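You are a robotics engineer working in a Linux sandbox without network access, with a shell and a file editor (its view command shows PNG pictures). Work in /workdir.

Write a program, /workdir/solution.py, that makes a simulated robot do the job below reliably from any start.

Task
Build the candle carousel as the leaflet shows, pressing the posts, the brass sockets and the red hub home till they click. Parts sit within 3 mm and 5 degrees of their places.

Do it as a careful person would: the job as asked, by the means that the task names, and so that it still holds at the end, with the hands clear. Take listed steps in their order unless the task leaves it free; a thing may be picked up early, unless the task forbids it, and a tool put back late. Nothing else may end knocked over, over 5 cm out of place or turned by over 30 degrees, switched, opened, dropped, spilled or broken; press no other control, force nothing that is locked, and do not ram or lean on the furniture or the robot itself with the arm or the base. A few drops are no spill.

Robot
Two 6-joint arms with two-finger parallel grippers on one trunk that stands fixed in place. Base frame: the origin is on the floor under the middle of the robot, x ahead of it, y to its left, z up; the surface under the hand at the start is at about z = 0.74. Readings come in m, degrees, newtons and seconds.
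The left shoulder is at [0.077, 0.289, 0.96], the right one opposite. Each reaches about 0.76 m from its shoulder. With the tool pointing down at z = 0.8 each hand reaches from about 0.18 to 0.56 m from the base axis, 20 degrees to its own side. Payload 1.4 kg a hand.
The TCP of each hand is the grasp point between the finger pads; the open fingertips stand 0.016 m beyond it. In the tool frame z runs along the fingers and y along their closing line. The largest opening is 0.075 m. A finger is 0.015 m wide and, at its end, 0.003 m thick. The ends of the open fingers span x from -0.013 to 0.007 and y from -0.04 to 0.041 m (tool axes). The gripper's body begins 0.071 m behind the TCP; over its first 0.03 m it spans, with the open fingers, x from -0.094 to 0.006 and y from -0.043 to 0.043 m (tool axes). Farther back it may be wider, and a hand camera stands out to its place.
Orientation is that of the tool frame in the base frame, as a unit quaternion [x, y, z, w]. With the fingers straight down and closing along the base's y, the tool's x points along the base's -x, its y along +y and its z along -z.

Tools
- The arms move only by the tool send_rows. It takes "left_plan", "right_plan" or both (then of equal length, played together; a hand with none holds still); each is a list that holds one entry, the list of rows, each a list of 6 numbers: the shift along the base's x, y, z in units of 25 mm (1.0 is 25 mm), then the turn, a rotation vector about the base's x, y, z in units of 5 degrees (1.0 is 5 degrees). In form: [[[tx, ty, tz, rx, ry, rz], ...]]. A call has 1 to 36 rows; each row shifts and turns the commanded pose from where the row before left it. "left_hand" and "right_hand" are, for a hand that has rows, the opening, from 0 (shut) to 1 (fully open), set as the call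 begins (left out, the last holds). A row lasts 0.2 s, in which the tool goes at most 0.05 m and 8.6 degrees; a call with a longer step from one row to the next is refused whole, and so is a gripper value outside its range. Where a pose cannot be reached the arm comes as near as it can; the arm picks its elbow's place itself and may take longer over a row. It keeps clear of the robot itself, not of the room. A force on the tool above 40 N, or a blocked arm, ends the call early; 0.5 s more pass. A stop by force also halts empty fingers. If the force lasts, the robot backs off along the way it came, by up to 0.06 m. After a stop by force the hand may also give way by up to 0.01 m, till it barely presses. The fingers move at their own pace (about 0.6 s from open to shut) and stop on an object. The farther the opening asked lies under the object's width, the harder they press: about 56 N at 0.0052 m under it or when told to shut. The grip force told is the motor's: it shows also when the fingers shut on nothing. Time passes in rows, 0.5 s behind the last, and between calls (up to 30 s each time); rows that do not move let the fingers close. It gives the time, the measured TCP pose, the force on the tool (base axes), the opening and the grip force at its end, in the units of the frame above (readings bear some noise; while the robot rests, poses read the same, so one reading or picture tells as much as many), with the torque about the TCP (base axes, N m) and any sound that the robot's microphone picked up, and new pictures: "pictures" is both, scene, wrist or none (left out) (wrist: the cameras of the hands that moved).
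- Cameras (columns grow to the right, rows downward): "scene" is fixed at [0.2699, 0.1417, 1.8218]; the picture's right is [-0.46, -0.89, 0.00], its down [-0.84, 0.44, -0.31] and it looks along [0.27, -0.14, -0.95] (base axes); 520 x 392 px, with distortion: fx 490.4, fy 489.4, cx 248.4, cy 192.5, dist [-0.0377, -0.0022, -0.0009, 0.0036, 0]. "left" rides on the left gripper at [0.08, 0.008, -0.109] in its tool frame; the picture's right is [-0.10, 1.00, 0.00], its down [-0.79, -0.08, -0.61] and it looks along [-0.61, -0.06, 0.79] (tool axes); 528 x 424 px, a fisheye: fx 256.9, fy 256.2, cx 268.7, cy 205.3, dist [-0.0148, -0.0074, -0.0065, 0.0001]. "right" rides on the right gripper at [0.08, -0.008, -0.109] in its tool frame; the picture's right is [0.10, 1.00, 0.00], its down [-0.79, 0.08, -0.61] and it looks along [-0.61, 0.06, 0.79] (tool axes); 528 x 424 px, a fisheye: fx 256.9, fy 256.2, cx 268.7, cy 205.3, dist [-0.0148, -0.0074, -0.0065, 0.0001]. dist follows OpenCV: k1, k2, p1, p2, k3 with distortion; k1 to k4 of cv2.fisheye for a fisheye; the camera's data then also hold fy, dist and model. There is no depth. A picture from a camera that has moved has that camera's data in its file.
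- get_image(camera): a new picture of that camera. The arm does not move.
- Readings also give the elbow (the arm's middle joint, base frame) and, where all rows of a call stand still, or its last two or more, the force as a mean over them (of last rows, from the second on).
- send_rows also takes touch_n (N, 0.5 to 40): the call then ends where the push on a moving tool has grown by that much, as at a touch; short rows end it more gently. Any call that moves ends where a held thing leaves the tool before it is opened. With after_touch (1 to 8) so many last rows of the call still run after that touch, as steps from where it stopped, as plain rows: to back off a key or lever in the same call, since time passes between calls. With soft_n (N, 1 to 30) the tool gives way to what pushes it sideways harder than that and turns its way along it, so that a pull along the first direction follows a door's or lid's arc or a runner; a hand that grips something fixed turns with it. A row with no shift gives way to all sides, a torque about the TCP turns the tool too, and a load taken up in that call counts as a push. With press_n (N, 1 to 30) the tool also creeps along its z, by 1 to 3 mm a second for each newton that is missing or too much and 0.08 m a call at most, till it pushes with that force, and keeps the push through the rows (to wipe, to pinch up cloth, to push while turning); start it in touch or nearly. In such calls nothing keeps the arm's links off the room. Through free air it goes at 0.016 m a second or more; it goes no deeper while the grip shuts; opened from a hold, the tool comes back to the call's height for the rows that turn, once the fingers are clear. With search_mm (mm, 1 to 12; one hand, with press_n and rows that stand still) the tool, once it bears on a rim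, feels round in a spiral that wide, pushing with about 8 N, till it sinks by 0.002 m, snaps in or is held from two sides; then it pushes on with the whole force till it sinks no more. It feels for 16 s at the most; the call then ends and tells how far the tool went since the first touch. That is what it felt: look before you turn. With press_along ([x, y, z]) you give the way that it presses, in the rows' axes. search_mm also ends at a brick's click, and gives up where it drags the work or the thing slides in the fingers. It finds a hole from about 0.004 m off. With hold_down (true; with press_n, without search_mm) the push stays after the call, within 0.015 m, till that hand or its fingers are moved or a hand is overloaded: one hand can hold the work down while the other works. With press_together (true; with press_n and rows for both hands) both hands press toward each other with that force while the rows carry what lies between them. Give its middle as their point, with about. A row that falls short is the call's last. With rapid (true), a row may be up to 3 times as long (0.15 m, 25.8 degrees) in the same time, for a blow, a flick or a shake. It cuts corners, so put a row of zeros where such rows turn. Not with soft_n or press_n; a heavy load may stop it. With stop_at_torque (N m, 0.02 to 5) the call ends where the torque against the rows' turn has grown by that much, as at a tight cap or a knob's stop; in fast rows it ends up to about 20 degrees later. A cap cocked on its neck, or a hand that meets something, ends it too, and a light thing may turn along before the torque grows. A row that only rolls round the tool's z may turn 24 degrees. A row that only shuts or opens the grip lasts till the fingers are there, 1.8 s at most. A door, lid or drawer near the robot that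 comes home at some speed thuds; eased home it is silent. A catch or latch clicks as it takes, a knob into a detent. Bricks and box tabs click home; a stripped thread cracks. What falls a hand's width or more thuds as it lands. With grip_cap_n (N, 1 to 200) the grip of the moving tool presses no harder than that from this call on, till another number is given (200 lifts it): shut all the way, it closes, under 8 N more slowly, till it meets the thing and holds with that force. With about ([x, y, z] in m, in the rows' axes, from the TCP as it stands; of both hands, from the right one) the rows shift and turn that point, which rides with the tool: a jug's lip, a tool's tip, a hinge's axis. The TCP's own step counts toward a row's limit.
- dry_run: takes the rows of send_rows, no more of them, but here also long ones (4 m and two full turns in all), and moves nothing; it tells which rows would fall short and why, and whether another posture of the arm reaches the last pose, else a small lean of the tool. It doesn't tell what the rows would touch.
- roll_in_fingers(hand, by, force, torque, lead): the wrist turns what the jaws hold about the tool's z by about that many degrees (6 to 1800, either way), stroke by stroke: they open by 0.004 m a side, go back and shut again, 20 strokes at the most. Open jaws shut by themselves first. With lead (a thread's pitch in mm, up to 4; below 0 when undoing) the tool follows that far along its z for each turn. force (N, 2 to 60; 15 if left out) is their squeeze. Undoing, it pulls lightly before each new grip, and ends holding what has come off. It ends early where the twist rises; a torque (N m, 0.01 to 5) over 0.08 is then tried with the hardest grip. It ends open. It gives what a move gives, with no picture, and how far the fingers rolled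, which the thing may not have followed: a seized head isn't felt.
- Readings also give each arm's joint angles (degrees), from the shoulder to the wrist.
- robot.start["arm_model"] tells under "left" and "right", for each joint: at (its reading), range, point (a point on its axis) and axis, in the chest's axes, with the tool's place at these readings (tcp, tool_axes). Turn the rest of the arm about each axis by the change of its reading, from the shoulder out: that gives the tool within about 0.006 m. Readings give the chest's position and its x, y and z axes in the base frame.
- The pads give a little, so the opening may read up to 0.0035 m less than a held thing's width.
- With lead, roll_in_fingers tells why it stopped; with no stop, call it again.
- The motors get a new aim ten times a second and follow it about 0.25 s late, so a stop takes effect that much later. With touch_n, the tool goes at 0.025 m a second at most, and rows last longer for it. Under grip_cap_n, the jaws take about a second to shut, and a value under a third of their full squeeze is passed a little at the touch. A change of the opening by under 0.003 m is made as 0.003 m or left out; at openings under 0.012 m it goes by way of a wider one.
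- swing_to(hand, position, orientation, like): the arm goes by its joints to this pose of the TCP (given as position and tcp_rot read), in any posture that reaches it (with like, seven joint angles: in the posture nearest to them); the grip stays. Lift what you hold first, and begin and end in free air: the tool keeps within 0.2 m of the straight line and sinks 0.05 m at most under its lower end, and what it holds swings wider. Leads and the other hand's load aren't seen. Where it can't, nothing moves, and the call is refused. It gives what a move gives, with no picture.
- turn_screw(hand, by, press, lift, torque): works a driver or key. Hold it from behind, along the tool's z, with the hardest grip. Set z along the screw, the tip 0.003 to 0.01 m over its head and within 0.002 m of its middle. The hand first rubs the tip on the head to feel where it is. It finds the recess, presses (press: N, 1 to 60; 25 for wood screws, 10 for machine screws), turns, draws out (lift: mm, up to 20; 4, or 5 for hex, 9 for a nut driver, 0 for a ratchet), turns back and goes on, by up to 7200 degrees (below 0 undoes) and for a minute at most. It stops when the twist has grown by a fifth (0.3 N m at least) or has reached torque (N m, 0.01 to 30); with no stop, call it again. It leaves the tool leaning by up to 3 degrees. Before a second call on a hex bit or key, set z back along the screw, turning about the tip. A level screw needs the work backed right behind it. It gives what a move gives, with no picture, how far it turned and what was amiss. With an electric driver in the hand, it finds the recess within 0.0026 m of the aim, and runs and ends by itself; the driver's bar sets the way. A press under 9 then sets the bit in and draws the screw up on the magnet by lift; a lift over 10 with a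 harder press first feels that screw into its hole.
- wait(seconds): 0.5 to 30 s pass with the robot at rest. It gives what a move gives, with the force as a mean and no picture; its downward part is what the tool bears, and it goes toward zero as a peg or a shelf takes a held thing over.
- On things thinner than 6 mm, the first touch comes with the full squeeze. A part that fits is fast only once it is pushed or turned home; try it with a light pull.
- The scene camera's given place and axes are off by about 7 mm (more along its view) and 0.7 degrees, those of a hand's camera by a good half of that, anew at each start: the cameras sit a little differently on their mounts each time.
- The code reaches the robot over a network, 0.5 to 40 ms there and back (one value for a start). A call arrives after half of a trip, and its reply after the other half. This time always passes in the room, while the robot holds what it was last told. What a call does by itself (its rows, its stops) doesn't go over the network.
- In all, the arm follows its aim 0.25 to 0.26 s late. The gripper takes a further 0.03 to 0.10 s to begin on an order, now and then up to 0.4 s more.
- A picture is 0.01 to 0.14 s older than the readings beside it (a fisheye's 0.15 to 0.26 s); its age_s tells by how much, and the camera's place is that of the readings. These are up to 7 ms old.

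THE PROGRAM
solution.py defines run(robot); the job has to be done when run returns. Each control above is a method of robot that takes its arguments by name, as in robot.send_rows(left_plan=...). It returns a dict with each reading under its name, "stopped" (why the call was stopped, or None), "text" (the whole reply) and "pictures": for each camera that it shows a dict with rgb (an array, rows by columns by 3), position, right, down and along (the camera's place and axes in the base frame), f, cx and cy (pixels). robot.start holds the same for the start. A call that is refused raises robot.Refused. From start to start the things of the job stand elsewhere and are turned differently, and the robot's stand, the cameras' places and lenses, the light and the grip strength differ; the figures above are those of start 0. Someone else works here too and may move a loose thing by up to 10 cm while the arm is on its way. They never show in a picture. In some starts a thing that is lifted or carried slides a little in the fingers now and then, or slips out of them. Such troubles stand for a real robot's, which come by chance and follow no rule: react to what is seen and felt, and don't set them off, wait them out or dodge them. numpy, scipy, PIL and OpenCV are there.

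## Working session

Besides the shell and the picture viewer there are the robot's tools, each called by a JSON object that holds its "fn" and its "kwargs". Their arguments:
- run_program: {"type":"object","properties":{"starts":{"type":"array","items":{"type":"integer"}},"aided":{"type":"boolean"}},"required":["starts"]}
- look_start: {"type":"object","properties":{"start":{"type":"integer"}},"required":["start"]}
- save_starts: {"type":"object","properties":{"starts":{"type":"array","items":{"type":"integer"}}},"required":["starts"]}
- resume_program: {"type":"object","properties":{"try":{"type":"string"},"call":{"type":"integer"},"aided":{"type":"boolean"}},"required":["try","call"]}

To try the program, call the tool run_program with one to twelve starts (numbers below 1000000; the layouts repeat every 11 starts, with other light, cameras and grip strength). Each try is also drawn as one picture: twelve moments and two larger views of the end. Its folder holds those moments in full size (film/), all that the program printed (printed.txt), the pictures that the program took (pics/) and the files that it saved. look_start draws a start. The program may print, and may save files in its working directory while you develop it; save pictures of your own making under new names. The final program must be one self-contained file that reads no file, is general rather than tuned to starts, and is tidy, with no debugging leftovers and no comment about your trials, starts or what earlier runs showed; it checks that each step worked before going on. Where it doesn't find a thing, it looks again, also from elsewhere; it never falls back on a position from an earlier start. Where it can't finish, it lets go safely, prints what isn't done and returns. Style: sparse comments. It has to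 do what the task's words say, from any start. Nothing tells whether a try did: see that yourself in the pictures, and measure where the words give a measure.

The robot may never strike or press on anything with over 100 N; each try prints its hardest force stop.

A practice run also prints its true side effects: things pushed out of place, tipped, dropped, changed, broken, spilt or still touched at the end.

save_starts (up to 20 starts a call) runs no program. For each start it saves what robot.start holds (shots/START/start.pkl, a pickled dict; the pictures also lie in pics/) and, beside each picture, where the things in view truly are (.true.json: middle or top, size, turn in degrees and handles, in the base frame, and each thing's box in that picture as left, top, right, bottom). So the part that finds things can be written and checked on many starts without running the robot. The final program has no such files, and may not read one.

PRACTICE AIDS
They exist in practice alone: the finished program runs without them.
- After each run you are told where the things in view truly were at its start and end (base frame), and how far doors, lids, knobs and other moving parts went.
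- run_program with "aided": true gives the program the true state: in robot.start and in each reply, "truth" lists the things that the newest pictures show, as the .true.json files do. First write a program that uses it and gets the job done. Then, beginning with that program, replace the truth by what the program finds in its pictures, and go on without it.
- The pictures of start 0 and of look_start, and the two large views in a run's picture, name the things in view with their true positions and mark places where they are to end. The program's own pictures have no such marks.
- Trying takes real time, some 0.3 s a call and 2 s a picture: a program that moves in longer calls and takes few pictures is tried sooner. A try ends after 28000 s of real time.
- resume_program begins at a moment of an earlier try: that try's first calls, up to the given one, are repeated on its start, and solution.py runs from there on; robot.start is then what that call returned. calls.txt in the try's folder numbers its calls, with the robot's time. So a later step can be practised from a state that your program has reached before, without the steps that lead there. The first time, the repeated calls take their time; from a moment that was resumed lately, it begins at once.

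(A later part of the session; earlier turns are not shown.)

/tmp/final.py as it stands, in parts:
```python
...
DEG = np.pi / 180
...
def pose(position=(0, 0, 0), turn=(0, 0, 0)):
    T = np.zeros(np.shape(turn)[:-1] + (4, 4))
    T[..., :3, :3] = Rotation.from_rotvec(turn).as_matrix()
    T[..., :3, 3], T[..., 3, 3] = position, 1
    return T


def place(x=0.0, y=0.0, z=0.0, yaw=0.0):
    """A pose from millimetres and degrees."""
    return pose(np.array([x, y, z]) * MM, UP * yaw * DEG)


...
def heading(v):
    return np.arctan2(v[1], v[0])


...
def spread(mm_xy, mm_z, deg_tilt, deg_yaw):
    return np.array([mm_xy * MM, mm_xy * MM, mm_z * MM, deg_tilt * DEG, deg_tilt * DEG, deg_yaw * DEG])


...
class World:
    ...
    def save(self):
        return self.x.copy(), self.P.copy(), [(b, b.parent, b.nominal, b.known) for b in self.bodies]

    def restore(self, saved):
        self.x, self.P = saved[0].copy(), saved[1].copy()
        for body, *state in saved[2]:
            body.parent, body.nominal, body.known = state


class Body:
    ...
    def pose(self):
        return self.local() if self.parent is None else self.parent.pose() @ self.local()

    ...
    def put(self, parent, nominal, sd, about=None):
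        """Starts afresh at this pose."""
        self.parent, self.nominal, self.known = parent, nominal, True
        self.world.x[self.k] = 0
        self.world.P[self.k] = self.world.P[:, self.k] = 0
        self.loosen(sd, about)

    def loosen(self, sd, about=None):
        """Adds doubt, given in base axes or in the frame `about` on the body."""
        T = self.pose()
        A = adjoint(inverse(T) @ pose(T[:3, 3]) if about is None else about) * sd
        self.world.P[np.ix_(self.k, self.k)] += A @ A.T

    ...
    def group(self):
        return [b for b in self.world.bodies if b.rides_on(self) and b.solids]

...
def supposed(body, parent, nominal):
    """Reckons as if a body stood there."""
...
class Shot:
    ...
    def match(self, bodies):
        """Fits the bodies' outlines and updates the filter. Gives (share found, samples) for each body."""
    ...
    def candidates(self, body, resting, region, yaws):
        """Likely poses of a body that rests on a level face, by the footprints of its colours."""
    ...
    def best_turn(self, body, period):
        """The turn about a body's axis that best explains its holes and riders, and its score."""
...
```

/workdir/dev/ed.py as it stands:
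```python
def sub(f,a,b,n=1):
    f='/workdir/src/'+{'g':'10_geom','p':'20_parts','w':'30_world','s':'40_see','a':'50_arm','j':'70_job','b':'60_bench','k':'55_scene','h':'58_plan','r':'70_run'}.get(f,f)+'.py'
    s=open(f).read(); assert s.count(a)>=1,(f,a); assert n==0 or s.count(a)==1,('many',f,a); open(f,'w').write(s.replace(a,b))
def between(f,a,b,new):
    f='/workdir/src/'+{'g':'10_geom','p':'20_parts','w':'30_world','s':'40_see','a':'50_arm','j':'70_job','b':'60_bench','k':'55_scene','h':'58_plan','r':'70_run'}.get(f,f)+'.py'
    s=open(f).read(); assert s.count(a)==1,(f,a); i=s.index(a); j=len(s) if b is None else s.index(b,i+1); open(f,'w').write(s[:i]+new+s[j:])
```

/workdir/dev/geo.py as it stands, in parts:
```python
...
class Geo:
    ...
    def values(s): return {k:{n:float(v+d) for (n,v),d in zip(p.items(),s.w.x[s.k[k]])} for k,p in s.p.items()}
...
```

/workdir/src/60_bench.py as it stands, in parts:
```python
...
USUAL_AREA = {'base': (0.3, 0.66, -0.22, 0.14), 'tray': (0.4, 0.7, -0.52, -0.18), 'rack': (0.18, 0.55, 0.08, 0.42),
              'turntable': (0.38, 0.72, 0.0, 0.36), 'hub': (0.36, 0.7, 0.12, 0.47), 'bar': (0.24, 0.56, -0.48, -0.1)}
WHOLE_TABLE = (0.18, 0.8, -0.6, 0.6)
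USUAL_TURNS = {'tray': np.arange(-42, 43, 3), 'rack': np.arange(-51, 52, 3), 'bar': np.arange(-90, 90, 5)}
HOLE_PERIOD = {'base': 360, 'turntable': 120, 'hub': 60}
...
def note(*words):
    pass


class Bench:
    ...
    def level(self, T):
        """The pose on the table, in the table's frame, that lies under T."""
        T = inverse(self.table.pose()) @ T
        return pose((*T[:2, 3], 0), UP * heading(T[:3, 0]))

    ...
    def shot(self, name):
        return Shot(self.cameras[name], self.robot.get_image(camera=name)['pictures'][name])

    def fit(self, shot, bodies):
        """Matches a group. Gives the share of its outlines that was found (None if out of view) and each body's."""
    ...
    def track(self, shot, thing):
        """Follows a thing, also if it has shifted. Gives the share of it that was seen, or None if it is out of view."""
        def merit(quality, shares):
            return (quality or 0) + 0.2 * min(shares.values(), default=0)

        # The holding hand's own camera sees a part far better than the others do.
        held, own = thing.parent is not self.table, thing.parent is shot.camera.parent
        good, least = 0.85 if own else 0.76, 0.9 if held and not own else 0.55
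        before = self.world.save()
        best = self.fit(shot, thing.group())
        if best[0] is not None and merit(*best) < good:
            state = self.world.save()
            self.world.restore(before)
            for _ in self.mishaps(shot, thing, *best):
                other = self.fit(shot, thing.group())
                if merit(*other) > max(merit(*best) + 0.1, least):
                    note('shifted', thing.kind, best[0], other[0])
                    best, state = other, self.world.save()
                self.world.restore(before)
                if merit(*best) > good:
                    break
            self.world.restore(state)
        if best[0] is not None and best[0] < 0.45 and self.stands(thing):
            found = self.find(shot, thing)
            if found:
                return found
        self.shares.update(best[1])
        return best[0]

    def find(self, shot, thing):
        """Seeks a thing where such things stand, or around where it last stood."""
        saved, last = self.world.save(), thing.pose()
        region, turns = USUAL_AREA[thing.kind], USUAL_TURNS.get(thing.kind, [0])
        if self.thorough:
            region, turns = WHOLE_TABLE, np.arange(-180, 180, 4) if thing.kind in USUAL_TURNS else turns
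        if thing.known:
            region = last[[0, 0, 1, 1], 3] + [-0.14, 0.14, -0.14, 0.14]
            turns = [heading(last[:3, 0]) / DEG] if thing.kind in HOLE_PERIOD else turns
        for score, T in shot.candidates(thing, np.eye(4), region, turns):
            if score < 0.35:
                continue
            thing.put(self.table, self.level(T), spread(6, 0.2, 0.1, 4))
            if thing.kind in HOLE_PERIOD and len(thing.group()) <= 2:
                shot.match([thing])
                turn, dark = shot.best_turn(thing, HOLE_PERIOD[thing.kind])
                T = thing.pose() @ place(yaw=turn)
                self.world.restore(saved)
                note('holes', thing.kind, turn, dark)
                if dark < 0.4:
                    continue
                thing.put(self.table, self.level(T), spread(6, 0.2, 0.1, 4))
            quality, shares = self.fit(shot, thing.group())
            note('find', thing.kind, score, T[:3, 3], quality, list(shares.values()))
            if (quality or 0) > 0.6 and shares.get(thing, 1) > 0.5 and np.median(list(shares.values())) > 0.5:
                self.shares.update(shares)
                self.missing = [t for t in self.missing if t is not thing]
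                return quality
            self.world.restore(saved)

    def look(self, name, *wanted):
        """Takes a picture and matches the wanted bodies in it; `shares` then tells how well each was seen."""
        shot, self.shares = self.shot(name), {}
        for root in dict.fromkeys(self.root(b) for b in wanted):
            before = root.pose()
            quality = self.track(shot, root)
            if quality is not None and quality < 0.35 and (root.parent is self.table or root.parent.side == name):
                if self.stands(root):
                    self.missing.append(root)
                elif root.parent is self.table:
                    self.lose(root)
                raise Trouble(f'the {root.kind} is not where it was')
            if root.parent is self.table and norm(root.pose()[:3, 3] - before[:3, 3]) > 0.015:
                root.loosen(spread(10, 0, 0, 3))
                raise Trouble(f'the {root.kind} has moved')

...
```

```bash
cd /workdir/dev; export OMP_NUM_THREADS=1; for r in 033_start80 033_start79 033_start76; do echo == $r; awk '/STEP 9/{p=1} /STEP 10/{p=0} p' ../runs/$r/notes.txt | grep -v "  fit\|guess" | cut -c1-170 | head -60; done; cat ../src/20_parts.py
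```

```text
== 033_start80
472 STEP 9 socket cpu 221 wall 1195
472 plan socket 18 11 9.18
472 withdraw [-33.9 -16.4 13.5]
475 route 3 0 28
485 grip miss [-0.80 0.36 -0.61 -0.52 0.28 -0.18]
487 width 0.0192
489 in hand [-0.08 -0.18 0.21 -0.58 -0.76 -0.01] 0.776
489 aim [9.4] -0.859
489 outlook left 2.84 59
489 route 2 0 1
490 withdraw [-0.0 0.0 20.0]
491 route 2 0 1
498 hover [-5.6 0.1 -6.0 0.2 0.6 0.4] 2.82
504 hover [-1.8 -0.7 -4.3 -0.0 0.0 -0.1] 0.454
504 aligned [0.42 -0.02 0.70 0.21 -0.65 -0.09] -3.62
505 dip [0.9 0.1 1.7 0.2 -0.8 -0.1]
506 wiggle [0.7 0.0 2.0 0.3 -0.8 -0.1]
507 push 19 [403.7 -107.8 789.8] False
507 pushed [1.7 2.9 5.2 1.0 -1.2 0.4]
508 down [2.5 0.4 -3.5 -0.5 -0.7 -0.0]
509 push 19 [403.2 -106.4 788.9] False
510 push 25 [403.5 -107.7 788.5] False
511 push 30 [403.5 -108.0 788.2] False
512 push 35 [403.8 -109.3 786.9] False
512 seated [1.4 3.9 -2.5 0.2 -1.0 0.3] [-1.1 -0.1 0.5 -1.3 -1.8 -0.1]
512 TROUBLE the socket does not go home fit_part insert bring_home
518 withdraw [-11.0 -15.0 46.4]
519 aim [7.5] -0.849
519 outlook left 3.62 60
519 route 2 0 1
521 TROUBLE the base is not where it was insert look look
524 find base 0.442 [0.42 -0.06 0.74] 0.706 [0.867 0.545 0.699 0.741 0.868 0.769 0.713]
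525 shifted base 0.323 0.684
525 shifted tray 0.328 0.584
526 withdraw [-11.2 14.8 7.4]
527 withdraw [-42.3 -2.3 26.5]
528 aim [-5.6] -0.849
528 outlook left 2.96 44
528 route 2 0 1
530 TROUBLE the base is not where it was insert look look
533 find base 0.385 [0.38 -0.09 0.74] 0.804 [0.908 0.636 0.793 0.891 0.851]
535 withdraw [-16.9 0.8 10.6]
536 withdraw [-33.1 -7.3 21.2]
537 aim [-9.7] -0.849
537 aim [10.6] -0.849
537 outlook left 1.8 5
537 route 3 0 30
539 route 3 0 19
547 hover [-6.0 1.1 -8.4 0.5 1.3 -0.1] 2.49
551 hover [-2.1 1.3 -4.4 0.8 1.0 0.2] 1.04
552 aligned [-0.27 0.05 0.70 0.62 0.42 -0.03] -4.09
553 dip [0.8 -0.6 3.4 0.6 0.1 -0.1]
554 push 8 [514.8 -359.3 784.5] False
554 pushed [6.0 -1.7 6.8 0.3 -1.3 -0.1]
555 down [4.5 -2.1 -0.0 -0.0 -1.1 -0.1]
555 seated [4.5 -2.1 -0.0 -0.0 -1.1 -0.1] [2.6 -0.4 1.5 -2.2 -4.7 -0.1]
560 placed socket [0.02 -0.07 1.01 -0.70 -0.68 -0.00] 0.744 [520.0 -360.0 760.5]
560 draw [84.6 80.8 0.0] 10 socket 8.95
560 withdraw [-7.4 0.7 18.6]
563 route 2 0 1
== 033_start79
446 STEP 9 socket cpu 194 wall 1078
446 plan socket 17 11.5 8.44
446 withdraw [-13.3 6.6 13.3]
449 withdraw [-0.0 4.0 -0.0]
450 route 4 0 35
465 grip miss [0.35 0.04 0.27 -0.10 0.04 -0.02]
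467 width 0.0192
469 in hand [-0.74 0.37 0.48 0.12 0.34 0.02] 0.86
469 aim [7.7] -0.851
469 outlook left 2.8 60
469 route 3 0 5
471 withdraw [-3.1 10.3 16.8]
472 route 3 0 5
480 hover [-2.5 -2.1 -7.4 -0.2 0.3 -0.1] 1.63
483 hover [-4.2 -0.3 -6.7 -0.7 1.1 0.3] 1.05
485 aligned [0.19 -0.20 0.70 -0.59 -0.05 0.08] -6.64
486 dip [0.66 -0.12 1.01 -0.57 -0.12 0.07]
487 wiggle [0.6 -0.2 2.8 -0.5 -0.2 0.1]
488 push 19 [404.4 -120.4 788.1] False
488 pushed [1.0 1.2 5.3 -0.2 -0.5 0.4]
489 down [-0.5 -2.1 -4.0 -0.6 0.2 -0.1]
490 push 19 [406.0 -117.6 787.6] False
491 push 25 [406.1 -117.6 787.8] False
492 push 30 [406.2 -117.7 788.0] False
493 push 35 [406.5 -119.0 787.1] False
493 seated [-1.3 -0.1 -4.2 0.0 -0.1 0.4] [-0.4 0.2 1.0 -1.2 -1.6 0.1]
493 TROUBLE the socket does not go home fit_part insert bring_home
499 withdraw [-21.6 0.0 33.7]
500 aim [6.4] -0.83
500 outlook left 3.56 52
500 route 2 0 1
507 hover [-2.3 -1.1 -4.6 0.9 -0.5 -0.2] 0.635
507 aligned [0.05 -0.47 0.70 1.08 -1.20 -0.21] -3.94
508 dip [0.24 -1.40 1.12 0.88 -1.17 -0.45]
509 wiggle [0.4 -1.5 3.6 0.9 -1.2 -0.5]
510 down [0.9 -2.1 -6.0 -1.2 0.2 -0.4]
511 push 19 [404.6 -118.9 786.4] False
512 REPLY None {'heard': 'snap'}
512 push 25 [404.5 -120.9 782.6] True
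512 seated [-0.0 1.3 -2.1 -0.4 -0.1 0.6] [-1.4 0.8 2.9 0.5 1.4 0.1]
517 placed socket [0.17 0.29 0.58 0.29 -0.56 0.00] 0.849 [406.5 -114.8 762.9]
== 033_start76
451 STEP 9 socket cpu 193 wall 1094
451 plan socket 17 11.2 9.72
451 withdraw [-10.4 13.4 10.6]
454 route 4 0 55
462 grip miss [0.36 0.05 -0.76 0.18 -0.02 0.08]
464 width 0.0192
466 in hand [-0.83 0.29 -0.24 0.02 0.18 -0.00] 0.847
466 aim [10.8] -0.85
466 outlook left 2.78 60
466 route 3 0 20
468 withdraw [-0.0 0.0 20.0]
469 route 2 0 1
476 hover [-3.4 -0.4 -5.0 0.3 0.1 0.1] 0.929
479 aligned [-0.20 0.20 0.70 0.64 -0.86 0.12] -3.21
480 dip [0.4 0.3 2.4 0.7 -1.1 0.1]
481 wiggle [0.7 0.3 3.7 0.7 -1.2 0.1]
482 down [-0.9 -3.5 -6.4 -1.2 0.6 -1.1]
483 push 19 [413.2 -133.6 789.3] False
484 push 25 [413.4 -134.0 788.2] False
485 REPLY None {'heard': 'snap'}
485 push 30 [412.8 -137.0 782.7] True
485 seated [0.5 0.5 2.2 -0.2 -0.2 -0.1] [-0.70 0.18 -0.02 -0.60 -0.74 -0.01]
490 placed socket [0.12 0.24 0.30 0.03 0.08 -0.00] 0.861 [416.0 -131.8 762.8]
# ---------------------------------------------------------------- the kit, in mm

BASE_TOP = 22
POST_HOLES = [(0, 78, BASE_TOP, 0), (0, -78, BASE_TOP, 0)]
SOCKET_HOLES = [polar(90, a, BASE_TOP + 0.4) for a in (0, 125, -125)]
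TREE_HOLES = [polar(37.1, a, 10.4) for a in (0, 120, 240)]
VANE_HOLES = [polar(19, a, 24) for a in range(0, 360, 60)]
TRAY_PLACES = {'post': [(26, y, 20) for y in (50, 100)], 'candle': [(26, y, 6.4) for y in (0, -50, -100)],
               'tree': [(-26, y, 20) for y in (125, 75, 25)], 'socket': [(-26, y, 20) for y in (-25, -75, -125)]}
RACK_PLACES = [(0, 45 * (i - 2.5), 26.2) for i in range(6)]


def vane_solids():
    c, s = np.cos(35 * DEG), np.sin(35 * DEG)
    blade = [(x, side * w * c - t * s, 6 + side * w * s + t * c)
             for x, w in ((36, 9), (87, 21.7), (96.5, 18.7), (101.5, 8)) for side in (-1, 1) for t in (-1.4, 1.4)]
    return [box('wood', (-4.2, 42.2), (-5, 5), (0, 12)), Block('wood', blade), box('wood', (-4, 4), (-4, 4), (-17, 0))]


def kit_shapes():
    """Each part's origin lies on its axis, where it comes to rest on the part beneath it."""
    return {
        'base': [disc('wood', 112, BASE_TOP, 0.5), Lathe('brass', [(8.8, BASE_TOP), (8.8, 25.8)]),
                 *[Hole(h, 5.25) for h in POST_HOLES], *[Hole(h, 4.1) for h in SOCKET_HOLES]],
        'pin': [Lathe(None, [(2.5, 0), (2.5, 20), (0.8, 24)])],
        'tray': [box('wood', (-46, 46), (-145, 145), (0, 20), 4.5, 0.6)],
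        'rack': [box('wood', (-48.5, 9.5), (-135, 135), (0, 26), 4.5, 0.8)],
        'post': [Lathe('wood', [(3.6, -13.3), (4.85, -11.8), (4.85, 0)]),
                 Lathe('wood', [(9.3, 0), (9.3, 12), (7.3, 15.2), (9.5, 22), (7.45, 30.3), (7.45, 121), (8.2, 122.6),
                                (8.2, 130.8)]),
                 Lathe('wood', [(3.85, 130.8), (3.85, 143.3), (2, 147)])],
        'turntable': [Lathe('rim', [(51.5, 0), (52, 0.5), (52, 6)]), Lathe('white', [(52, 10), (52, 10.4)]),
                      Lathe('wood', [(9.8, 10.4), (9.8, 30.2), (6.9, 34.2)]),
                      Lathe('wood', [(3.5, 34.2), (3.5, 166.5), (1.4, 169.6)]), *[Hole(h, 4.4) for h in TREE_HOLES]],
        'tree': [Lathe('wood', [(2.9, -7.5), (4, -6.3), (4, 0), (6.35, 0), (6.35, 6.3)]),
                 Lathe('green', [(11.7, 6.3), (11.7, 15.1), (7.5, 20.9), (9.2, 22.7), (9.2, 30), (5.5, 36),
                                 (6.8, 37.7), (6.8, 42.1), (0.3, 54.5)])],
        'bar': [box('red', (-13, 13), (-94.5, 94.5), (0, 12), 6, 1), Hole((0, 0, 12, 0), 5),
                *[Hole((0, y, 12, 0), 4.4) for y in (-78, 78)]],
        'socket': [Lathe('brass', [(2.8, -10.6), (3.75, -9.3), (3.75, 0)]),
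                   Lathe('brass', [(13.5, 0), (13.5, 3.8), (10.25, 3.8), (10.25, 19.3)]), Hole((0, 0, 19.3, 0), 7.5)],
        'candle': [Lathe('red', [(6.9, 0), (6.9, 61.1), (2, 68.4)]), Lathe(None, [(0.7, 68), (0.7, 71)])],
        'hub': [disc('red', 29, 24, 0.8), *[Hole(h, 4.4, 4) for h in VANE_HOLES]],
        'vane': vane_solids(),
    }


# Slices of a finger: z, x of its far edge, y of its inner and outer face.
FINGER = [(16, -8, 0, 3), (-3, -20, 0, 6.5), (-25, -37, 1, 12), (-42, -54, 2, 17), (-62, -94, 3, 24), (-71, -94, 3, 24)]


def finger_solids(side):
    return [Block(None, [(x, side * y, z) for z, far, *ys in FINGER[i:j] for x in (far, 7) for y in ys])
            for i, j in ((0, 2), (1, 4), (3, 6))]


def hand_solids(camera):
    x, y, z = camera / MM
    return [box(None, (-94, 6), (-43, 43), (-101, -71)), Lathe(None, [(32, -190), (32, -101)], (-44, 0)),
            Block(None, [(x + a, y + b, z + c) for a, c in ((-11, -8), (11, 8), (25, -10), (3, -26)) for b in (-13, 13)]),
            Block(None, [(a, b + y * (a > 0), c + d) for a, c in ((-14, -135), (x + 8, z - 10))
                         for b in (-8, 8) for d in (-8, 8)])]
```

```bash
cd /workdir; cat src/40_see.py; sed -n 1,60p src/10_geom.py; cat dev/t56.py
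```

```text
# ---------------------------------------------------------------- seeing

def lookup(image, uv):
    flat = np.ascontiguousarray(uv.reshape(-1, uv.shape[-2], 2), np.float32)
    found = cv2.remap(image, flat, None, cv2.INTER_LINEAR, borderMode=cv2.BORDER_REPLICATE)
    return found.reshape(uv.shape[:-1] + image.shape[2:])


class Shot:
    """A picture, its colour maps, and the matching of known shapes against it."""

    def __init__(self, camera, picture):
        self.camera, self.world, self.lens = camera, camera.world, picture
        self.height, self.width = picture['rgb'].shape[:2]
        rgb = cv2.GaussianBlur(picture['rgb'].astype(np.float32), (0, 0), 0.6)
        if not hasattr(camera, 'balance'):
            camera.balance = self.white_balance(rgb)
        rgb *= camera.balance
        logs = np.log(rgb + 15)
        grey = rgb.mean(2)
        bleached = 1 + 1.5 * ramp(grey, 170, 235)
        a, b = (logs[..., 0] - logs[..., 1]) * bleached, (logs[..., 1] - logs[..., 2]) * bleached
        closed = cv2.morphologyEx(rgb[..., 0], cv2.MORPH_CLOSE, np.ones((25, 25), np.uint8))
        self.maps = {
            'wood': ramp(a + b, 0.06, 0.25) * ramp(b - 0.45 * a, -0.06, 0.03) * ramp(a, -0.08, -0.01) * ramp(grey, 15, 40),
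            'brass': ramp(a + b, 0.35, 0.8) * ramp(b - 0.6 * a, -0.05, 0.1),
            'red': ramp(a - 1.6 * np.maximum(b, 0), 0.04, 0.22),
            'green': ramp(-a, 0.1, 0.25) * ramp(b, -0.05, 0.05),
            'white': ramp(rgb.min(2), 90, 150) * ramp(np.abs(a + b) / bleached, 0.35, 0.2),
            'hole': ramp(1 - rgb[..., 0] / (closed + 1), 0.12, 0.5),
        }
        for name in ('wood', 'brass'):
            self.maps[name] = np.maximum(self.maps[name], 0.7 * ramp(picture['rgb'].min(2).astype(np.float32), 215, 240))
        self.maps['rim'] = self.maps['wood']
        self.dark = ramp(rgb.max(2), 45, 20)
        self.tones = np.dstack([grey, 1.2 * (rgb[..., 0] - rgb[..., 1]), 1.2 * (rgb[..., 1] - rgb[..., 2])])

    def white_balance(self, rgb):
        """Gains that give the bare table top its usual bluish grey."""
        x, y = np.meshgrid(np.linspace(0.25, 0.6, 40), np.linspace(-0.5, 0.35, 80))
        uv, seen = self.project(np.c_[x.ravel(), y.ravel(), np.full(x.size, TABLE)])
        colours = lookup(rgb, uv)[seen]
        colours = colours[(np.ptp(colours, axis=1) < 0.4 * colours.max(1)) & (abs(colours.mean(1) - 100) < 45)]
        if len(colours) < 100:
            return np.ones(3, np.float32)
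        gains = np.array([0.93, 1, 1.08]) / np.median(colours / colours[:, 1:2], axis=0)
        return np.clip(gains ** 0.8, 0.85, 1.18).astype(np.float32)

    def still(self):
        """Fixes the camera where it is, so that the picture can still be used when the arm has moved on."""
        self.camera = Body(self.world, 'still', nominal=self.camera.pose())
        return self

    def project(self, points, T=None):
        """Pixels of base-frame points, and which of them fall within the picture."""
        return project(self.lens, apply(inverse(self.camera.pose() if T is None else T), points))

    def outline(self, bodies, spacing=3.0):
        """Samples along the visible outlines: where each lies and how it moves with the state."""
        T = self.camera.pose()
        eye, rows = T[:3, 3], []
        for index, body in enumerate(bodies):
            B = body.pose()
            local_eye = apply(inverse(B), eye)
            for solid in body.solids:
                k = solid.outline(local_eye)
                if solid.colour is None or not k.any():
                    continue
                a, b, out = apply(B, solid.a[k]), apply(B, solid.b[k]), (solid.n0[k] + solid.n1[k]) @ B[:3, :3].T
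                lengths = norm(unit(a - eye) - unit(b - eye), axis=1) * self.lens['f']
                step = np.clip(lengths.sum() / 120, spacing * (0.6 if solid.colour == 'hole' else 1), 3 * spacing)
                lengths /= np.where(norm((a + b) / 2 - self.world.focus, axis=1) < 0.016, 0.4 * spacing, step)
                ends = np.cumsum(lengths)
                at = np.arange(0.5, ends[-1])
                e = np.searchsorted(ends, at)
                points = b[e] + (a[e] - b[e]) * ((ends[e] - at) / lengths[e])[:, None]
                across = unit(np.cross(b[e] - a[e], points - eye))
                across *= np.sign((across * out[e]).sum(1))[:, None]
                rows.append((points, across, unit(b[e] - a[e]), np.full(len(at), index), np.full(len(at), solid.colour)))
        if not rows:
            return None
        points, across, along, owner, colour = (np.concatenate(r) for r in zip(*rows))
        uv, seen = self.project(points, T)
        hidden, behind = trace(self.world, self.camera, eye, points + across * 0.7 * MM)
        k = seen & ~hidden
        if k.sum() < 6:
            return None
        points, across, along, owner, colour, uv = points[k], across[k], along[k], owner[k], colour[k], uv[k]
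        rate = np.stack([self.project(points + d, T)[0] - uv for d in np.eye(3) * 1e-5], -1) / 1e-5
        tangent = unit((rate @ along[..., None])[..., 0])
        normal = tangent[:, ::-1] * [1, -1]
        normal *= np.sign((normal * (rate @ across[..., None])[..., 0]).sum(1))[:, None]
        per_twist = np.concatenate([rate, np.cross(points[:, None], rate)], -1)
        camera = self.camera.jacobian()
        J = np.zeros((len(uv), 2, len(self.world.x)))
        for index, body in enumerate(bodies):
            J[owner == index] = per_twist[owner == index] @ (body.jacobian() - camera)
        return dict(points=points, uv=uv, normal=normal, J=J, owner=owner, colour=colour, plain=behind[k] == colour)

    def colour_at(self, colour, uv):
        """For each sample (the last axis but one of uv), how well its own colour shows there."""
        found = np.zeros(uv.shape[:-1], np.float32)
        for name in np.unique(colour):
            found[..., colour == name] = lookup(self.maps[name], uv[..., colour == name, :])
        return found

    def search(self, o, L):
        """Tries many states that the filter deems possible; gives the one whose outlines fit the colours best."""
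        k = np.flatnonzero(~o['plain'])
        k = k[::len(k) // 250 + 1]
        if len(k) < 6:
            return np.zeros(L.shape[1])
        moves = (o['J'][k] @ L).reshape(2 * len(k), -1)
        squares, V = np.linalg.eigh(moves.T @ moves / len(k))
        n = min(int((squares > 0.6).sum()), 9)
        if n == 0:
            return np.zeros(L.shape[1])
        V, reach = V[:, -n:].T, np.sqrt(squares[-1])
        moves = V @ moves.T
        uv, normal, colour = o['uv'][k], o['normal'][k], o['colour'][k]
        mean, shape = np.zeros(n), np.eye(n) * 1.4
        for count, gap in ((1500, 0.5), (500, 0.3), (400, 0.15), (300, 0.1), (300, 0.0)):
            y = mean + RANDOM.standard_normal((count, n)) @ shape.T * RANDOM.uniform(0.3, 1.2, (count, 1))
            at = uv + (y @ moves).reshape(count, -1, 2)
            gap = np.clip(gap * reach, 1.2, 6)
            inside = self.colour_at(colour, at - normal * min(gap, 2.5))
            outside = self.colour_at(colour, at + normal * gap)
            score = (inside * (1.2 - outside)).mean(1) * 40 - 0.5 * (y ** 2).sum(1)
            best = y[np.argsort(-score)[:20]]
            mean = best[:5].mean(0)
            shape = np.linalg.cholesky((best - mean).T @ (best - mean) / 12 + 0.1 * shape @ shape.T)
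        return best[0] @ V

    def edges(self, o):
        """Candidate edges along each sample's normal: their offsets in pixels and their merits."""
        s = np.arange(-8, 8.1, 0.5)
        line = o['uv'] + o['normal'] * s[:, None, None]
        tangent = o['normal'][:, ::-1] * [0.7, -0.7]
        tones = (lookup(self.tones, line + tangent) + lookup(self.tones, line - tangent)) / 2
        own = self.colour_at(o['colour'], line)
        step = norm(tones[2:] - tones[:-2], axis=2)
        low, middle, high = step[3:-5], step[4:-4], step[5:-3]
        offsets = s[5:-5, None] + 0.25 * (high - low) / np.maximum(2 * middle - low - high, 1e-6)
        inside, outside = np.maximum(own[1:-9], own[2:-8]), np.minimum(own[9:-1], own[10:])
        inside = np.maximum(inside, 0.5 * lookup(self.dark, line[1:-9]))
        strength = ramp(middle / (tones[5:-5, :, 0] + 40), 0.015, 0.12)
        merit = strength * (0.1 + 0.9 * inside) * np.where(o['plain'], 0.4, 1 - 0.75 * outside)
        darker = tones[3:-7, :, 0] < tones[7:-3, :, 0]
        merit *= (middle >= low) & (middle > high) & (darker | (o['colour'] != 'hole'))
        return np.where(merit > 0, offsets, 0), merit

    def match(self, bodies):
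        """Fits the bodies' outlines and updates the filter. Gives (share found, samples) for each body."""
        world = self.world
        prior = world.x.copy()
        values, vectors = np.linalg.eigh(world.P)
        L = vectors[:, values > 1e-14] * np.sqrt(values[values > 1e-14])
        o = self.outline(bodies)
        if o is None:
            return [(0.0, 0)] * len(bodies)
        y = self.search(o, L)
        for widths in ((2.0, 1.5, 1.2), (1.2, 0.9, 0.8, 0.8)):
            world.x = prior + L @ y
            o = self.outline(bodies)
            if o is None:
                world.x = prior
                return [(0.0, 0)] * len(bodies)
            offsets, merit = self.edges(o)
            H = (o['normal'][:, None] @ o['J'])[:, 0] @ L
            # Blur and shading swell and shift each outline by a fraction of a pixel.
            swell = 0.4 * (o['colour'][:, None] == np.unique(o['colour']))
            owners = o['owner'][:, None] == np.arange(len(bodies))
            H = np.hstack([H, swell, 0.2 * owners * o['normal'][:, :1], 0.2 * owners * o['normal'][:, 1:]])
            z = start = np.r_[y, np.zeros(H.shape[1] - len(y))]
            for width in widths:
                near = merit * np.exp(-0.5 * ((offsets - H @ (z - start)) / width) ** 2)
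                weight = near.sum(0) / (near.sum(0) + 0.08)
                seen = (near * offsets).sum(0) / (near.sum(0) + 1e-12)
                A = np.eye(len(z)) + H.T @ (H * weight[:, None])
                z = np.linalg.solve(A, H.T @ (weight * (seen + H @ start)))
            y = z[:L.shape[1]]
        world.x = prior + L @ y
        world.P = L @ np.linalg.inv(A)[:len(y), :len(y)] @ L.T
        self.surprise = norm(y)
        inner = o['uv'] - o['normal'] * np.array([1.5, 3])[:, None, None]
        good = weight * (0.3 + 0.7 * ramp(self.colour_at(o['colour'], inner).max(0), 0.1, 0.5))
        shaded = lookup(self.dark, inner).min(0) * (o['colour'] != 'hole')
        counts = (np.where(o['plain'], 0.3, 1) * (1 - 0.9 * shaded))[:, None] * owners
        self.last = o, weight, seen, H @ (z - start)
        return list(zip(good @ counts / (counts.sum(0) + 1e-9), counts.sum(0)))

    def candidates(self, body, resting, region, yaws):
        """Likely poses of a body that rests on a level face, by the footprints of its colours."""
        cell, half = 3 * MM, 60
        x, y = np.meshgrid(np.arange(region[0] - 0.16, region[1] + 0.16, cell),
                           np.arange(region[2] - 0.16, region[3] + 0.16, cell))
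        layers = {}
        for part in body.group():
            T = resting @ inverse(body.pose()) @ part.pose()
            for solid in part.solids:
                if solid.colour not in (None, 'hole'):
                    corners = apply(T, np.vstack([solid.a, solid.b]))
                    hull = cv2.convexHull((corners[:, :2] / cell * 16).astype(np.int32))
                    colour = solid.colour.replace('rim', 'wood' if T[2, 2] < 0.9 else 'white')
                    footprint, heights = layers.setdefault(colour, (np.zeros((2 * half + 1,) * 2, np.uint8), []))
                    cv2.fillConvexPoly(footprint, hull + 16 * half, 1, shift=4)
                    heights.append((corners[:, 2].mean(), cv2.contourArea(hull) + 1))
        scores, total = np.zeros((len(yaws),) + x.shape, np.float32), 0
        with left_out(body):
            floor = ground(self.world, np.c_[x.ravel(), y.ravel(), np.zeros(x.size)])
            for colour, (footprint, heights) in layers.items():
                heights, areas = np.transpose(heights)
                shown = self.evidence(colour, (floor + UP * (heights @ areas / areas.sum())).reshape(x.shape + (3,)))
                away = cv2.distanceTransform(1 - footprint, cv2.DIST_L2, 3)
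                ring = (away > 2) & (away < 7)
                kernel = (footprint / footprint.sum() - ring / ring.sum()).astype(np.float32)
                share = footprint.sum() ** 0.3
                total += share
                for i, yaw in enumerate(yaws):
                    turned = cv2.warpAffine(kernel, cv2.getRotationMatrix2D((half, half), -yaw, 1), kernel.shape)
                    scores[i] += share * cv2.filter2D(shown, -1, turned, borderType=cv2.BORDER_CONSTANT)
        best = scores.max(0) * ((x > region[0]) & (x < region[1]) & (y > region[2]) & (y < region[3]))
        found = []
        for _ in range(3):
            i, j = np.unravel_index(best.argmax(), best.shape)
            here = scores[:, max(i - 1, 0):i + 2, max(j - 1, 0):j + 2].max((1, 2)) / total * (best[i, j] > 0)
            while here.max() > max(0.7 * best[i, j] / total, 0.1):
                yaw = yaws[here.argmax()] * DEG
                found.append((here.max(), pose(floor[i * x.shape[1] + j], UP * yaw) @ resting))
                here[np.abs(wrap(np.array(yaws) * DEG - yaw)) < 40 * DEG] = 0
            best[np.hypot(x - x[i, j], y - y[i, j]) < 0.025] = 0
        return found

    def evidence(self, colour, grid):
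        """How much the picture speaks for an unknown thing of this colour at each point of a grid."""
        uv, seen = self.project(grid)
        hidden, behind = (a.reshape(seen.shape) for a in
                          trace(self.world, self.camera, self.camera.pose()[:3, 3], grid.reshape(-1, 3)))
        tones = np.clip(lookup(self.tones, uv) + [0, 60, 60], 0, 255).astype(np.uint8)
        usual = cv2.medianBlur(tones, 21).astype(np.float32)
        odd = ramp(norm(tones - usual, axis=2) / (usual[..., 0] + 40), 0.04, 0.22)
        shown = lookup(self.maps[colour], uv)
        alike = (behind == colour) | (behind == 'wood') & (colour == 'brass')
        return (np.where(alike, odd * (0.5 + 0.5 * shown) - 0.25, shown - 0.4) * (seen & ~hidden)).astype(np.float32)

    def best_turn(self, body, period):
        """The turn about a body's axis that best explains its holes and riders, and its score."""
        spots = np.array([(0, 0, 0), (2, 0, 0), (-2, 0, 0), (0, 2, 0), (0, -2, 0)]) * MM
        to_body, marks, colours = inverse(body.pose()), [], []
        riders = [b for b in body.group() if b.parent is body and b.known]
        for part, solid in [(body, s) for s in body.solids if s.colour == 'hole'] + [(b, b.solids[1]) for b in riders if b.kind in ('tree', 'vane')]:
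            middle = apply(to_body @ part.pose(), solid.middle)
            if part is not body or all(norm(b.local()[:2, 3] - middle[:2]) > 5 * MM for b in riders):
                marks += list(middle + spots)
                colours += [solid.colour] * len(spots)
        turns = np.arange(-period // 2, period // 2)
        points = np.concatenate([apply(body.pose() @ place(yaw=t), np.array(marks)) for t in turns])
        uv, seen = self.project(points)
        seen &= ~trace(self.world, self.camera, self.camera.pose()[:3, 3], points, robot_only=True)[0]
        shown = self.colour_at(np.array(colours), uv.reshape(len(turns), -1, 2))
        scores = np.where(seen.reshape(shown.shape), shown, 0.15).mean(1)
        best = (scores - 0.0004 * np.abs(turns)).argmax()
        return turns[best], scores[best]


def project(lens, points):
    x, y, z = np.moveaxis(points, -1, 0)
    k = lens['dist']
    if lens['model'] == 'fisheye':
        radius = np.hypot(x, y) + 1e-12
        angle = np.arctan2(radius, z)
        t = np.minimum(angle, 1.3) ** 2
        scale = angle * (1 + t * (k[0] + t * (k[1] + t * (k[2] + t * k[3])))) / radius
        u, v, seen = x * scale, y * scale, angle < 1.02
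    else:
        x, y = x / np.maximum(z, 0.01), y / np.maximum(z, 0.01)
        t = np.minimum(x * x + y * y, 1)
        scale = 1 + t * (k[0] + t * (k[1] + t * k[4]))
        u, v = x * scale + 2 * k[2] * x * y + k[3] * (t + 2 * x * x), y * scale + k[2] * (t + 2 * y * y) + 2 * k[3] * x * y
        seen = z > 0
    u, v = u * lens['f'] + lens['cx'], v * lens['fy'] + lens['cy']
    height, width = lens['rgb'].shape[:2]
    return np.stack([u, v], -1), seen & (u > 4) & (v > 4) & (u < width - 5) & (v < height - 5)


def ground(world, points):
    """The points under these on the table top, or on the flat things that stand on it."""
    points = points * [1, 1, 0] + UP * TABLE
    for body in world.bodies:
        if body.kind in ('tray', 'rack', 'base', 'turntable') and body.present() and body.pose()[2, 2] > 0.99:
            T, solid = body.pose(), body.solids[body.kind == 'turntable']
            top = apply(T, UP * solid.high[2])[2]
            over = solid.distance(apply(inverse(T), points) * [1, 1, 0] + UP * solid.middle[2]) < 0
            points[over, 2] = np.maximum(points[over, 2], top)
    return points


def trace(world, camera, eye, points, robot_only=False):
    """Which points are hidden from the eye, and the colour that lies behind each."""
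    distances = norm(points - eye, axis=1)
    rays = (points - eye) / distances[:, None]
    first, behind = np.full(len(points), np.inf), np.full(len(points), '', 'U8')
    for body in world.bodies:
        robot = body.kind in ('hand', 'finger')
        if not body.solids or not body.present() or (camera.kind == 'still' if robot else robot_only):
            continue
        T = body.pose()
        local_eye, local_rays = (eye - T[:3, 3]) @ T[:3, :3], rays @ T[:3, :3]
        for solid in body.solids[:2] if body is camera.parent else body.solids:
            to_middle = solid.middle - local_eye
            k = np.flatnonzero(np.maximum(local_rays @ to_middle, 0) ** 2 > to_middle @ to_middle - (solid.size + 3 * MM) ** 2 - 1e-9)
            if solid.hides and len(k):
                depth = solid.hit(local_eye, local_rays[k], 1.5 * MM if robot else 0)
                nearer = depth < first[k]
                first[k[nearer]], behind[k[nearer]] = depth[nearer], solid.colour or ''
        if body.kind == 'hand' and body is not camera.parent:
            middles, radii = body.links(body.true_joints())
            along = rays @ (middles - eye).T
            inside = (along > 0) & (norm(middles - eye, axis=1) ** 2 - along ** 2 < radii ** 2)
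            first = np.minimum(first, np.where(inside, along, np.inf).min(1))
    return first < distances - 2.5 * MM, behind


"""Builds the candle carousel.

A Kalman filter holds the arms' errors, the cameras' mounts and the pose of every part; it is
updated by matching the parts' outlines to the pictures. One arm works while the other watches.
"""
import re
from contextlib import contextmanager, suppress
from itertools import product

import cv2
import numpy as np
from scipy.sparse.csgraph import dijkstra
from scipy.spatial import ConvexHull
from scipy.spatial.transform import Rotation

MM = 0.001
DEG = np.pi / 180
TABLE = 0.74
UP = np.array([0.0, 0.0, 1.0])
RANDOM = np.random.default_rng(0)
norm = np.linalg.norm


# ---------------------------------------------------------------- poses

def pose(position=(0, 0, 0), turn=(0, 0, 0)):
    T = np.zeros(np.shape(turn)[:-1] + (4, 4))
    T[..., :3, :3] = Rotation.from_rotvec(turn).as_matrix()
    T[..., :3, 3], T[..., 3, 3] = position, 1
    return T


def place(x=0.0, y=0.0, z=0.0, yaw=0.0):
    """A pose from millimetres and degrees."""
    return pose(np.array([x, y, z]) * MM, UP * yaw * DEG)


DOWN = pose(turn=(0, np.pi, 0))


def inverse(T):
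    return np.linalg.inv(T)


def apply(T, points):
    return points @ np.swapaxes(T[..., :3, :3], -1, -2) + (T[..., None, :3, 3] if T.ndim > 2 else T[:3, 3])


def shifted(T, shift):
    T = T.copy()
    T[..., :3, 3] += shift
    return T


def turn_between(A, B):
    """The rotation vector, in base axes, that takes pose A to pose B."""
    return Rotation.from_matrix(B[..., :3, :3] @ np.swapaxes(A[..., :3, :3], -1, -2)).as_rotvec()


def adjoint(T):
# re-track held part: t56.py RUN:calls ...
from v2 import *
ims=[];lab=[]
for spec in sys.argv[1:]:
    run,cs=spec.split(':'); r=Replay(run); J=r.job
    for c in map(int,cs.split(',')):
        r.state(c); sh=r.shot(c); part=next(b for b in J.world.bodies if b.parent in J.arms.values() and b.kind in KINDS); T=part.local()
        J.shares={}; q=J.track(sh,part); print(run,c,part.kind,'%.2f'%(q or 0),(apply(inverse(part.local()),PAD)-apply(inverse(T),PAD))*1000,turn_between(T,part.local())/DEG)
        ims.append(overlay(sh,[part],1)); lab.append(f'{c}')
sheet(ims,cols=3,flip=True,labels=lab)
```

```bash
cd /workdir/dev; rm -rf /tmp/src_033; cp -r ../src /tmp/src_033; cat ed.py; cat > /tmp/e1.py <<'EOF'
from ed import *
# 5: held-part hypotheses
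sub('b', """        held, own = thing.parent is not self.table, thing.parent is shot.camera.parent
        good, least = 0.85 if own else 0.76, 0.9 if held and not own else 0.55
        before = self.world.save()
        best = self.fit(shot, thing.group())
        if best[0] is not None and merit(*best) < good:
            state = self.world.save()
""", """        held, own = thing.parent is not self.table, thing.parent is shot.camera.parent
        good, before = 0.85 if own else 0.76, self.world.save()
        best = self.fit(shot, thing.group())
        if best[0] is not None and merit(*best) < good:
            state, least = self.world.save(), 0.9 if held and (best[0] > 0.45 or not own) else 0.55
""")
# 2b: find
between('b', "    def find(self, shot, thing):", "    def look(self, name", '''    def leads(self, shot, thing):
        """Poses worth trying for a thing: where such things stand, or around where it last stood."""
        last, bare = thing.pose(), len(thing.group()) <= 2
        region, turns = USUAL_AREA[thing.kind], USUAL_TURNS.get(thing.kind, [0])
        if self.thorough:
            region, turns = WHOLE_TABLE, np.arange(-180, 180, 4) if thing.kind in USUAL_TURNS else turns
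        if thing.known:
            region = last[[0, 0, 1, 1], 3] + [-0.14, 0.14, -0.14, 0.14]
            turns = [heading(last[:3, 0]) / DEG] if thing.kind in HOLE_PERIOD else turns
        spots = [T for score, T in shot.candidates(thing, np.eye(4), region, turns) if score > 0.35]
        if thing.kind not in HOLE_PERIOD:
            return spots
        if not bare:
            return [T @ place(yaw=way * yaw) for yaw in range(0, 61, 10) for way in (1, -1)[:1 + (yaw > 0)] for T in spots + [last]]
        leads = []
        for T in spots:
            with supposed(thing, self.table, self.level(T)):
                thing.loosen(spread(6, 0.2, 0.1, 4))
                shot.match([thing])
                turn, dark = shot.best_turn(thing, HOLE_PERIOD[thing.kind])
                leads += [thing.pose() @ place(yaw=turn)] * (dark > 0.4)
        return leads

    def find(self, shot, thing):
        """Seeks a thing in a picture. Gives the share of it that was seen, or None."""
        saved = self.world.save()
        best = None, {}, saved
        for T in self.leads(shot, thing):
            thing.put(self.table, self.level(T), spread(6, 0.2, 0.1, 4))
            quality, shares = self.fit(shot, thing.group())
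            note('find', thing.kind, T[:3, 3], quality, list(shares.values()))
            if (quality or 0) > (best[0] or 0.6) and shares.get(thing, 1) > 0.5 and np.median(list(shares.values())) > 0.5:
                best = quality, shares, self.world.save()
            self.world.restore(saved)
            if (best[0] or 0) > 0.7:
                break
        self.world.restore(best[2])
        self.shares.update(best[1])
        self.missing = [t for t in self.missing if t is not thing or not best[0]]
        return best[0]

''')
EOF
python3 /tmp/e1.py; grep -n "def track" -A32 ../src/60_bench.py
```

```text
def sub(f,a,b,n=1):
    f='/workdir/src/'+{'g':'10_geom','p':'20_parts','w':'30_world','s':'40_see','a':'50_arm','j':'70_job','b':'60_bench','k':'55_scene','h':'58_plan','r':'70_run'}.get(f,f)+'.py'
    s=open(f).read(); assert s.count(a)>=1,(f,a); assert n==0 or s.count(a)==1,('many',f,a); open(f,'w').write(s.replace(a,b))
def between(f,a,b,new):
    f='/workdir/src/'+{'g':'10_geom','p':'20_parts','w':'30_world','s':'40_see','a':'50_arm','j':'70_job','b':'60_bench','k':'55_scene','h':'58_plan','r':'70_run'}.get(f,f)+'.py'
    s=open(f).read(); assert s.count(a)==1,(f,a); i=s.index(a); j=len(s) if b is None else s.index(b,i+1); open(f,'w').write(s[:i]+new+s[j:])
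150:    def track(self, shot, thing):
151-        """Follows a thing, also if it has shifted. Gives the share of it that was seen, or None if it is out of view."""
152-        def merit(quality, shares):
153-            return (quality or 0) + 0.2 * min(shares.values(), default=0)
154-
155-        # The holding hand's own camera sees a part far better than the others do.
156-        held, own = thing.parent is not self.table, thing.parent is shot.camera.parent
157-        good, least = 0.85 if own else 0.76, 0.9 if held and not own else 0.55
158-        before = self.world.save()
159-        best = self.fit(shot, thing.group())
160-        if best[0] is not None and merit(*best) < good:
161-            state = self.world.save()
162-            self.world.restore(before)
163-            for _ in self.mishaps(shot, thing, *best):
164-                other = self.fit(shot, thing.group())
165-                if merit(*other) > max(merit(*best) + 0.1, least):
166-                    note('shifted', thing.kind, best[0], other[0])
167-                    best, state = other, self.world.save()
168-                self.world.restore(before)
169-                if merit(*best) > good:
170-                    break
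171-            self.world.restore(state)
172-        if best[0] is not None and best[0] < 0.45 and self.stands(thing):
173-            found = self.find(shot, thing)
174-            if found:
175-                return found
176-        self.shares.update(best[1])
177-        return best[0]
178-
179-    def find(self, shot, thing):
180-        """Seeks a thing where such things stand, or around where it last stood."""
181-        saved, last = self.world.save(), thing.pose()
182-        region, turns = USUAL_AREA[thing.kind], USUAL_TURNS.get(thing.kind, [0])Traceback (most recent call last):
  File "/tmp/e1.py", line 1, in <module>
    from ed import *
ModuleNotFoundError: No module named 'ed'
```

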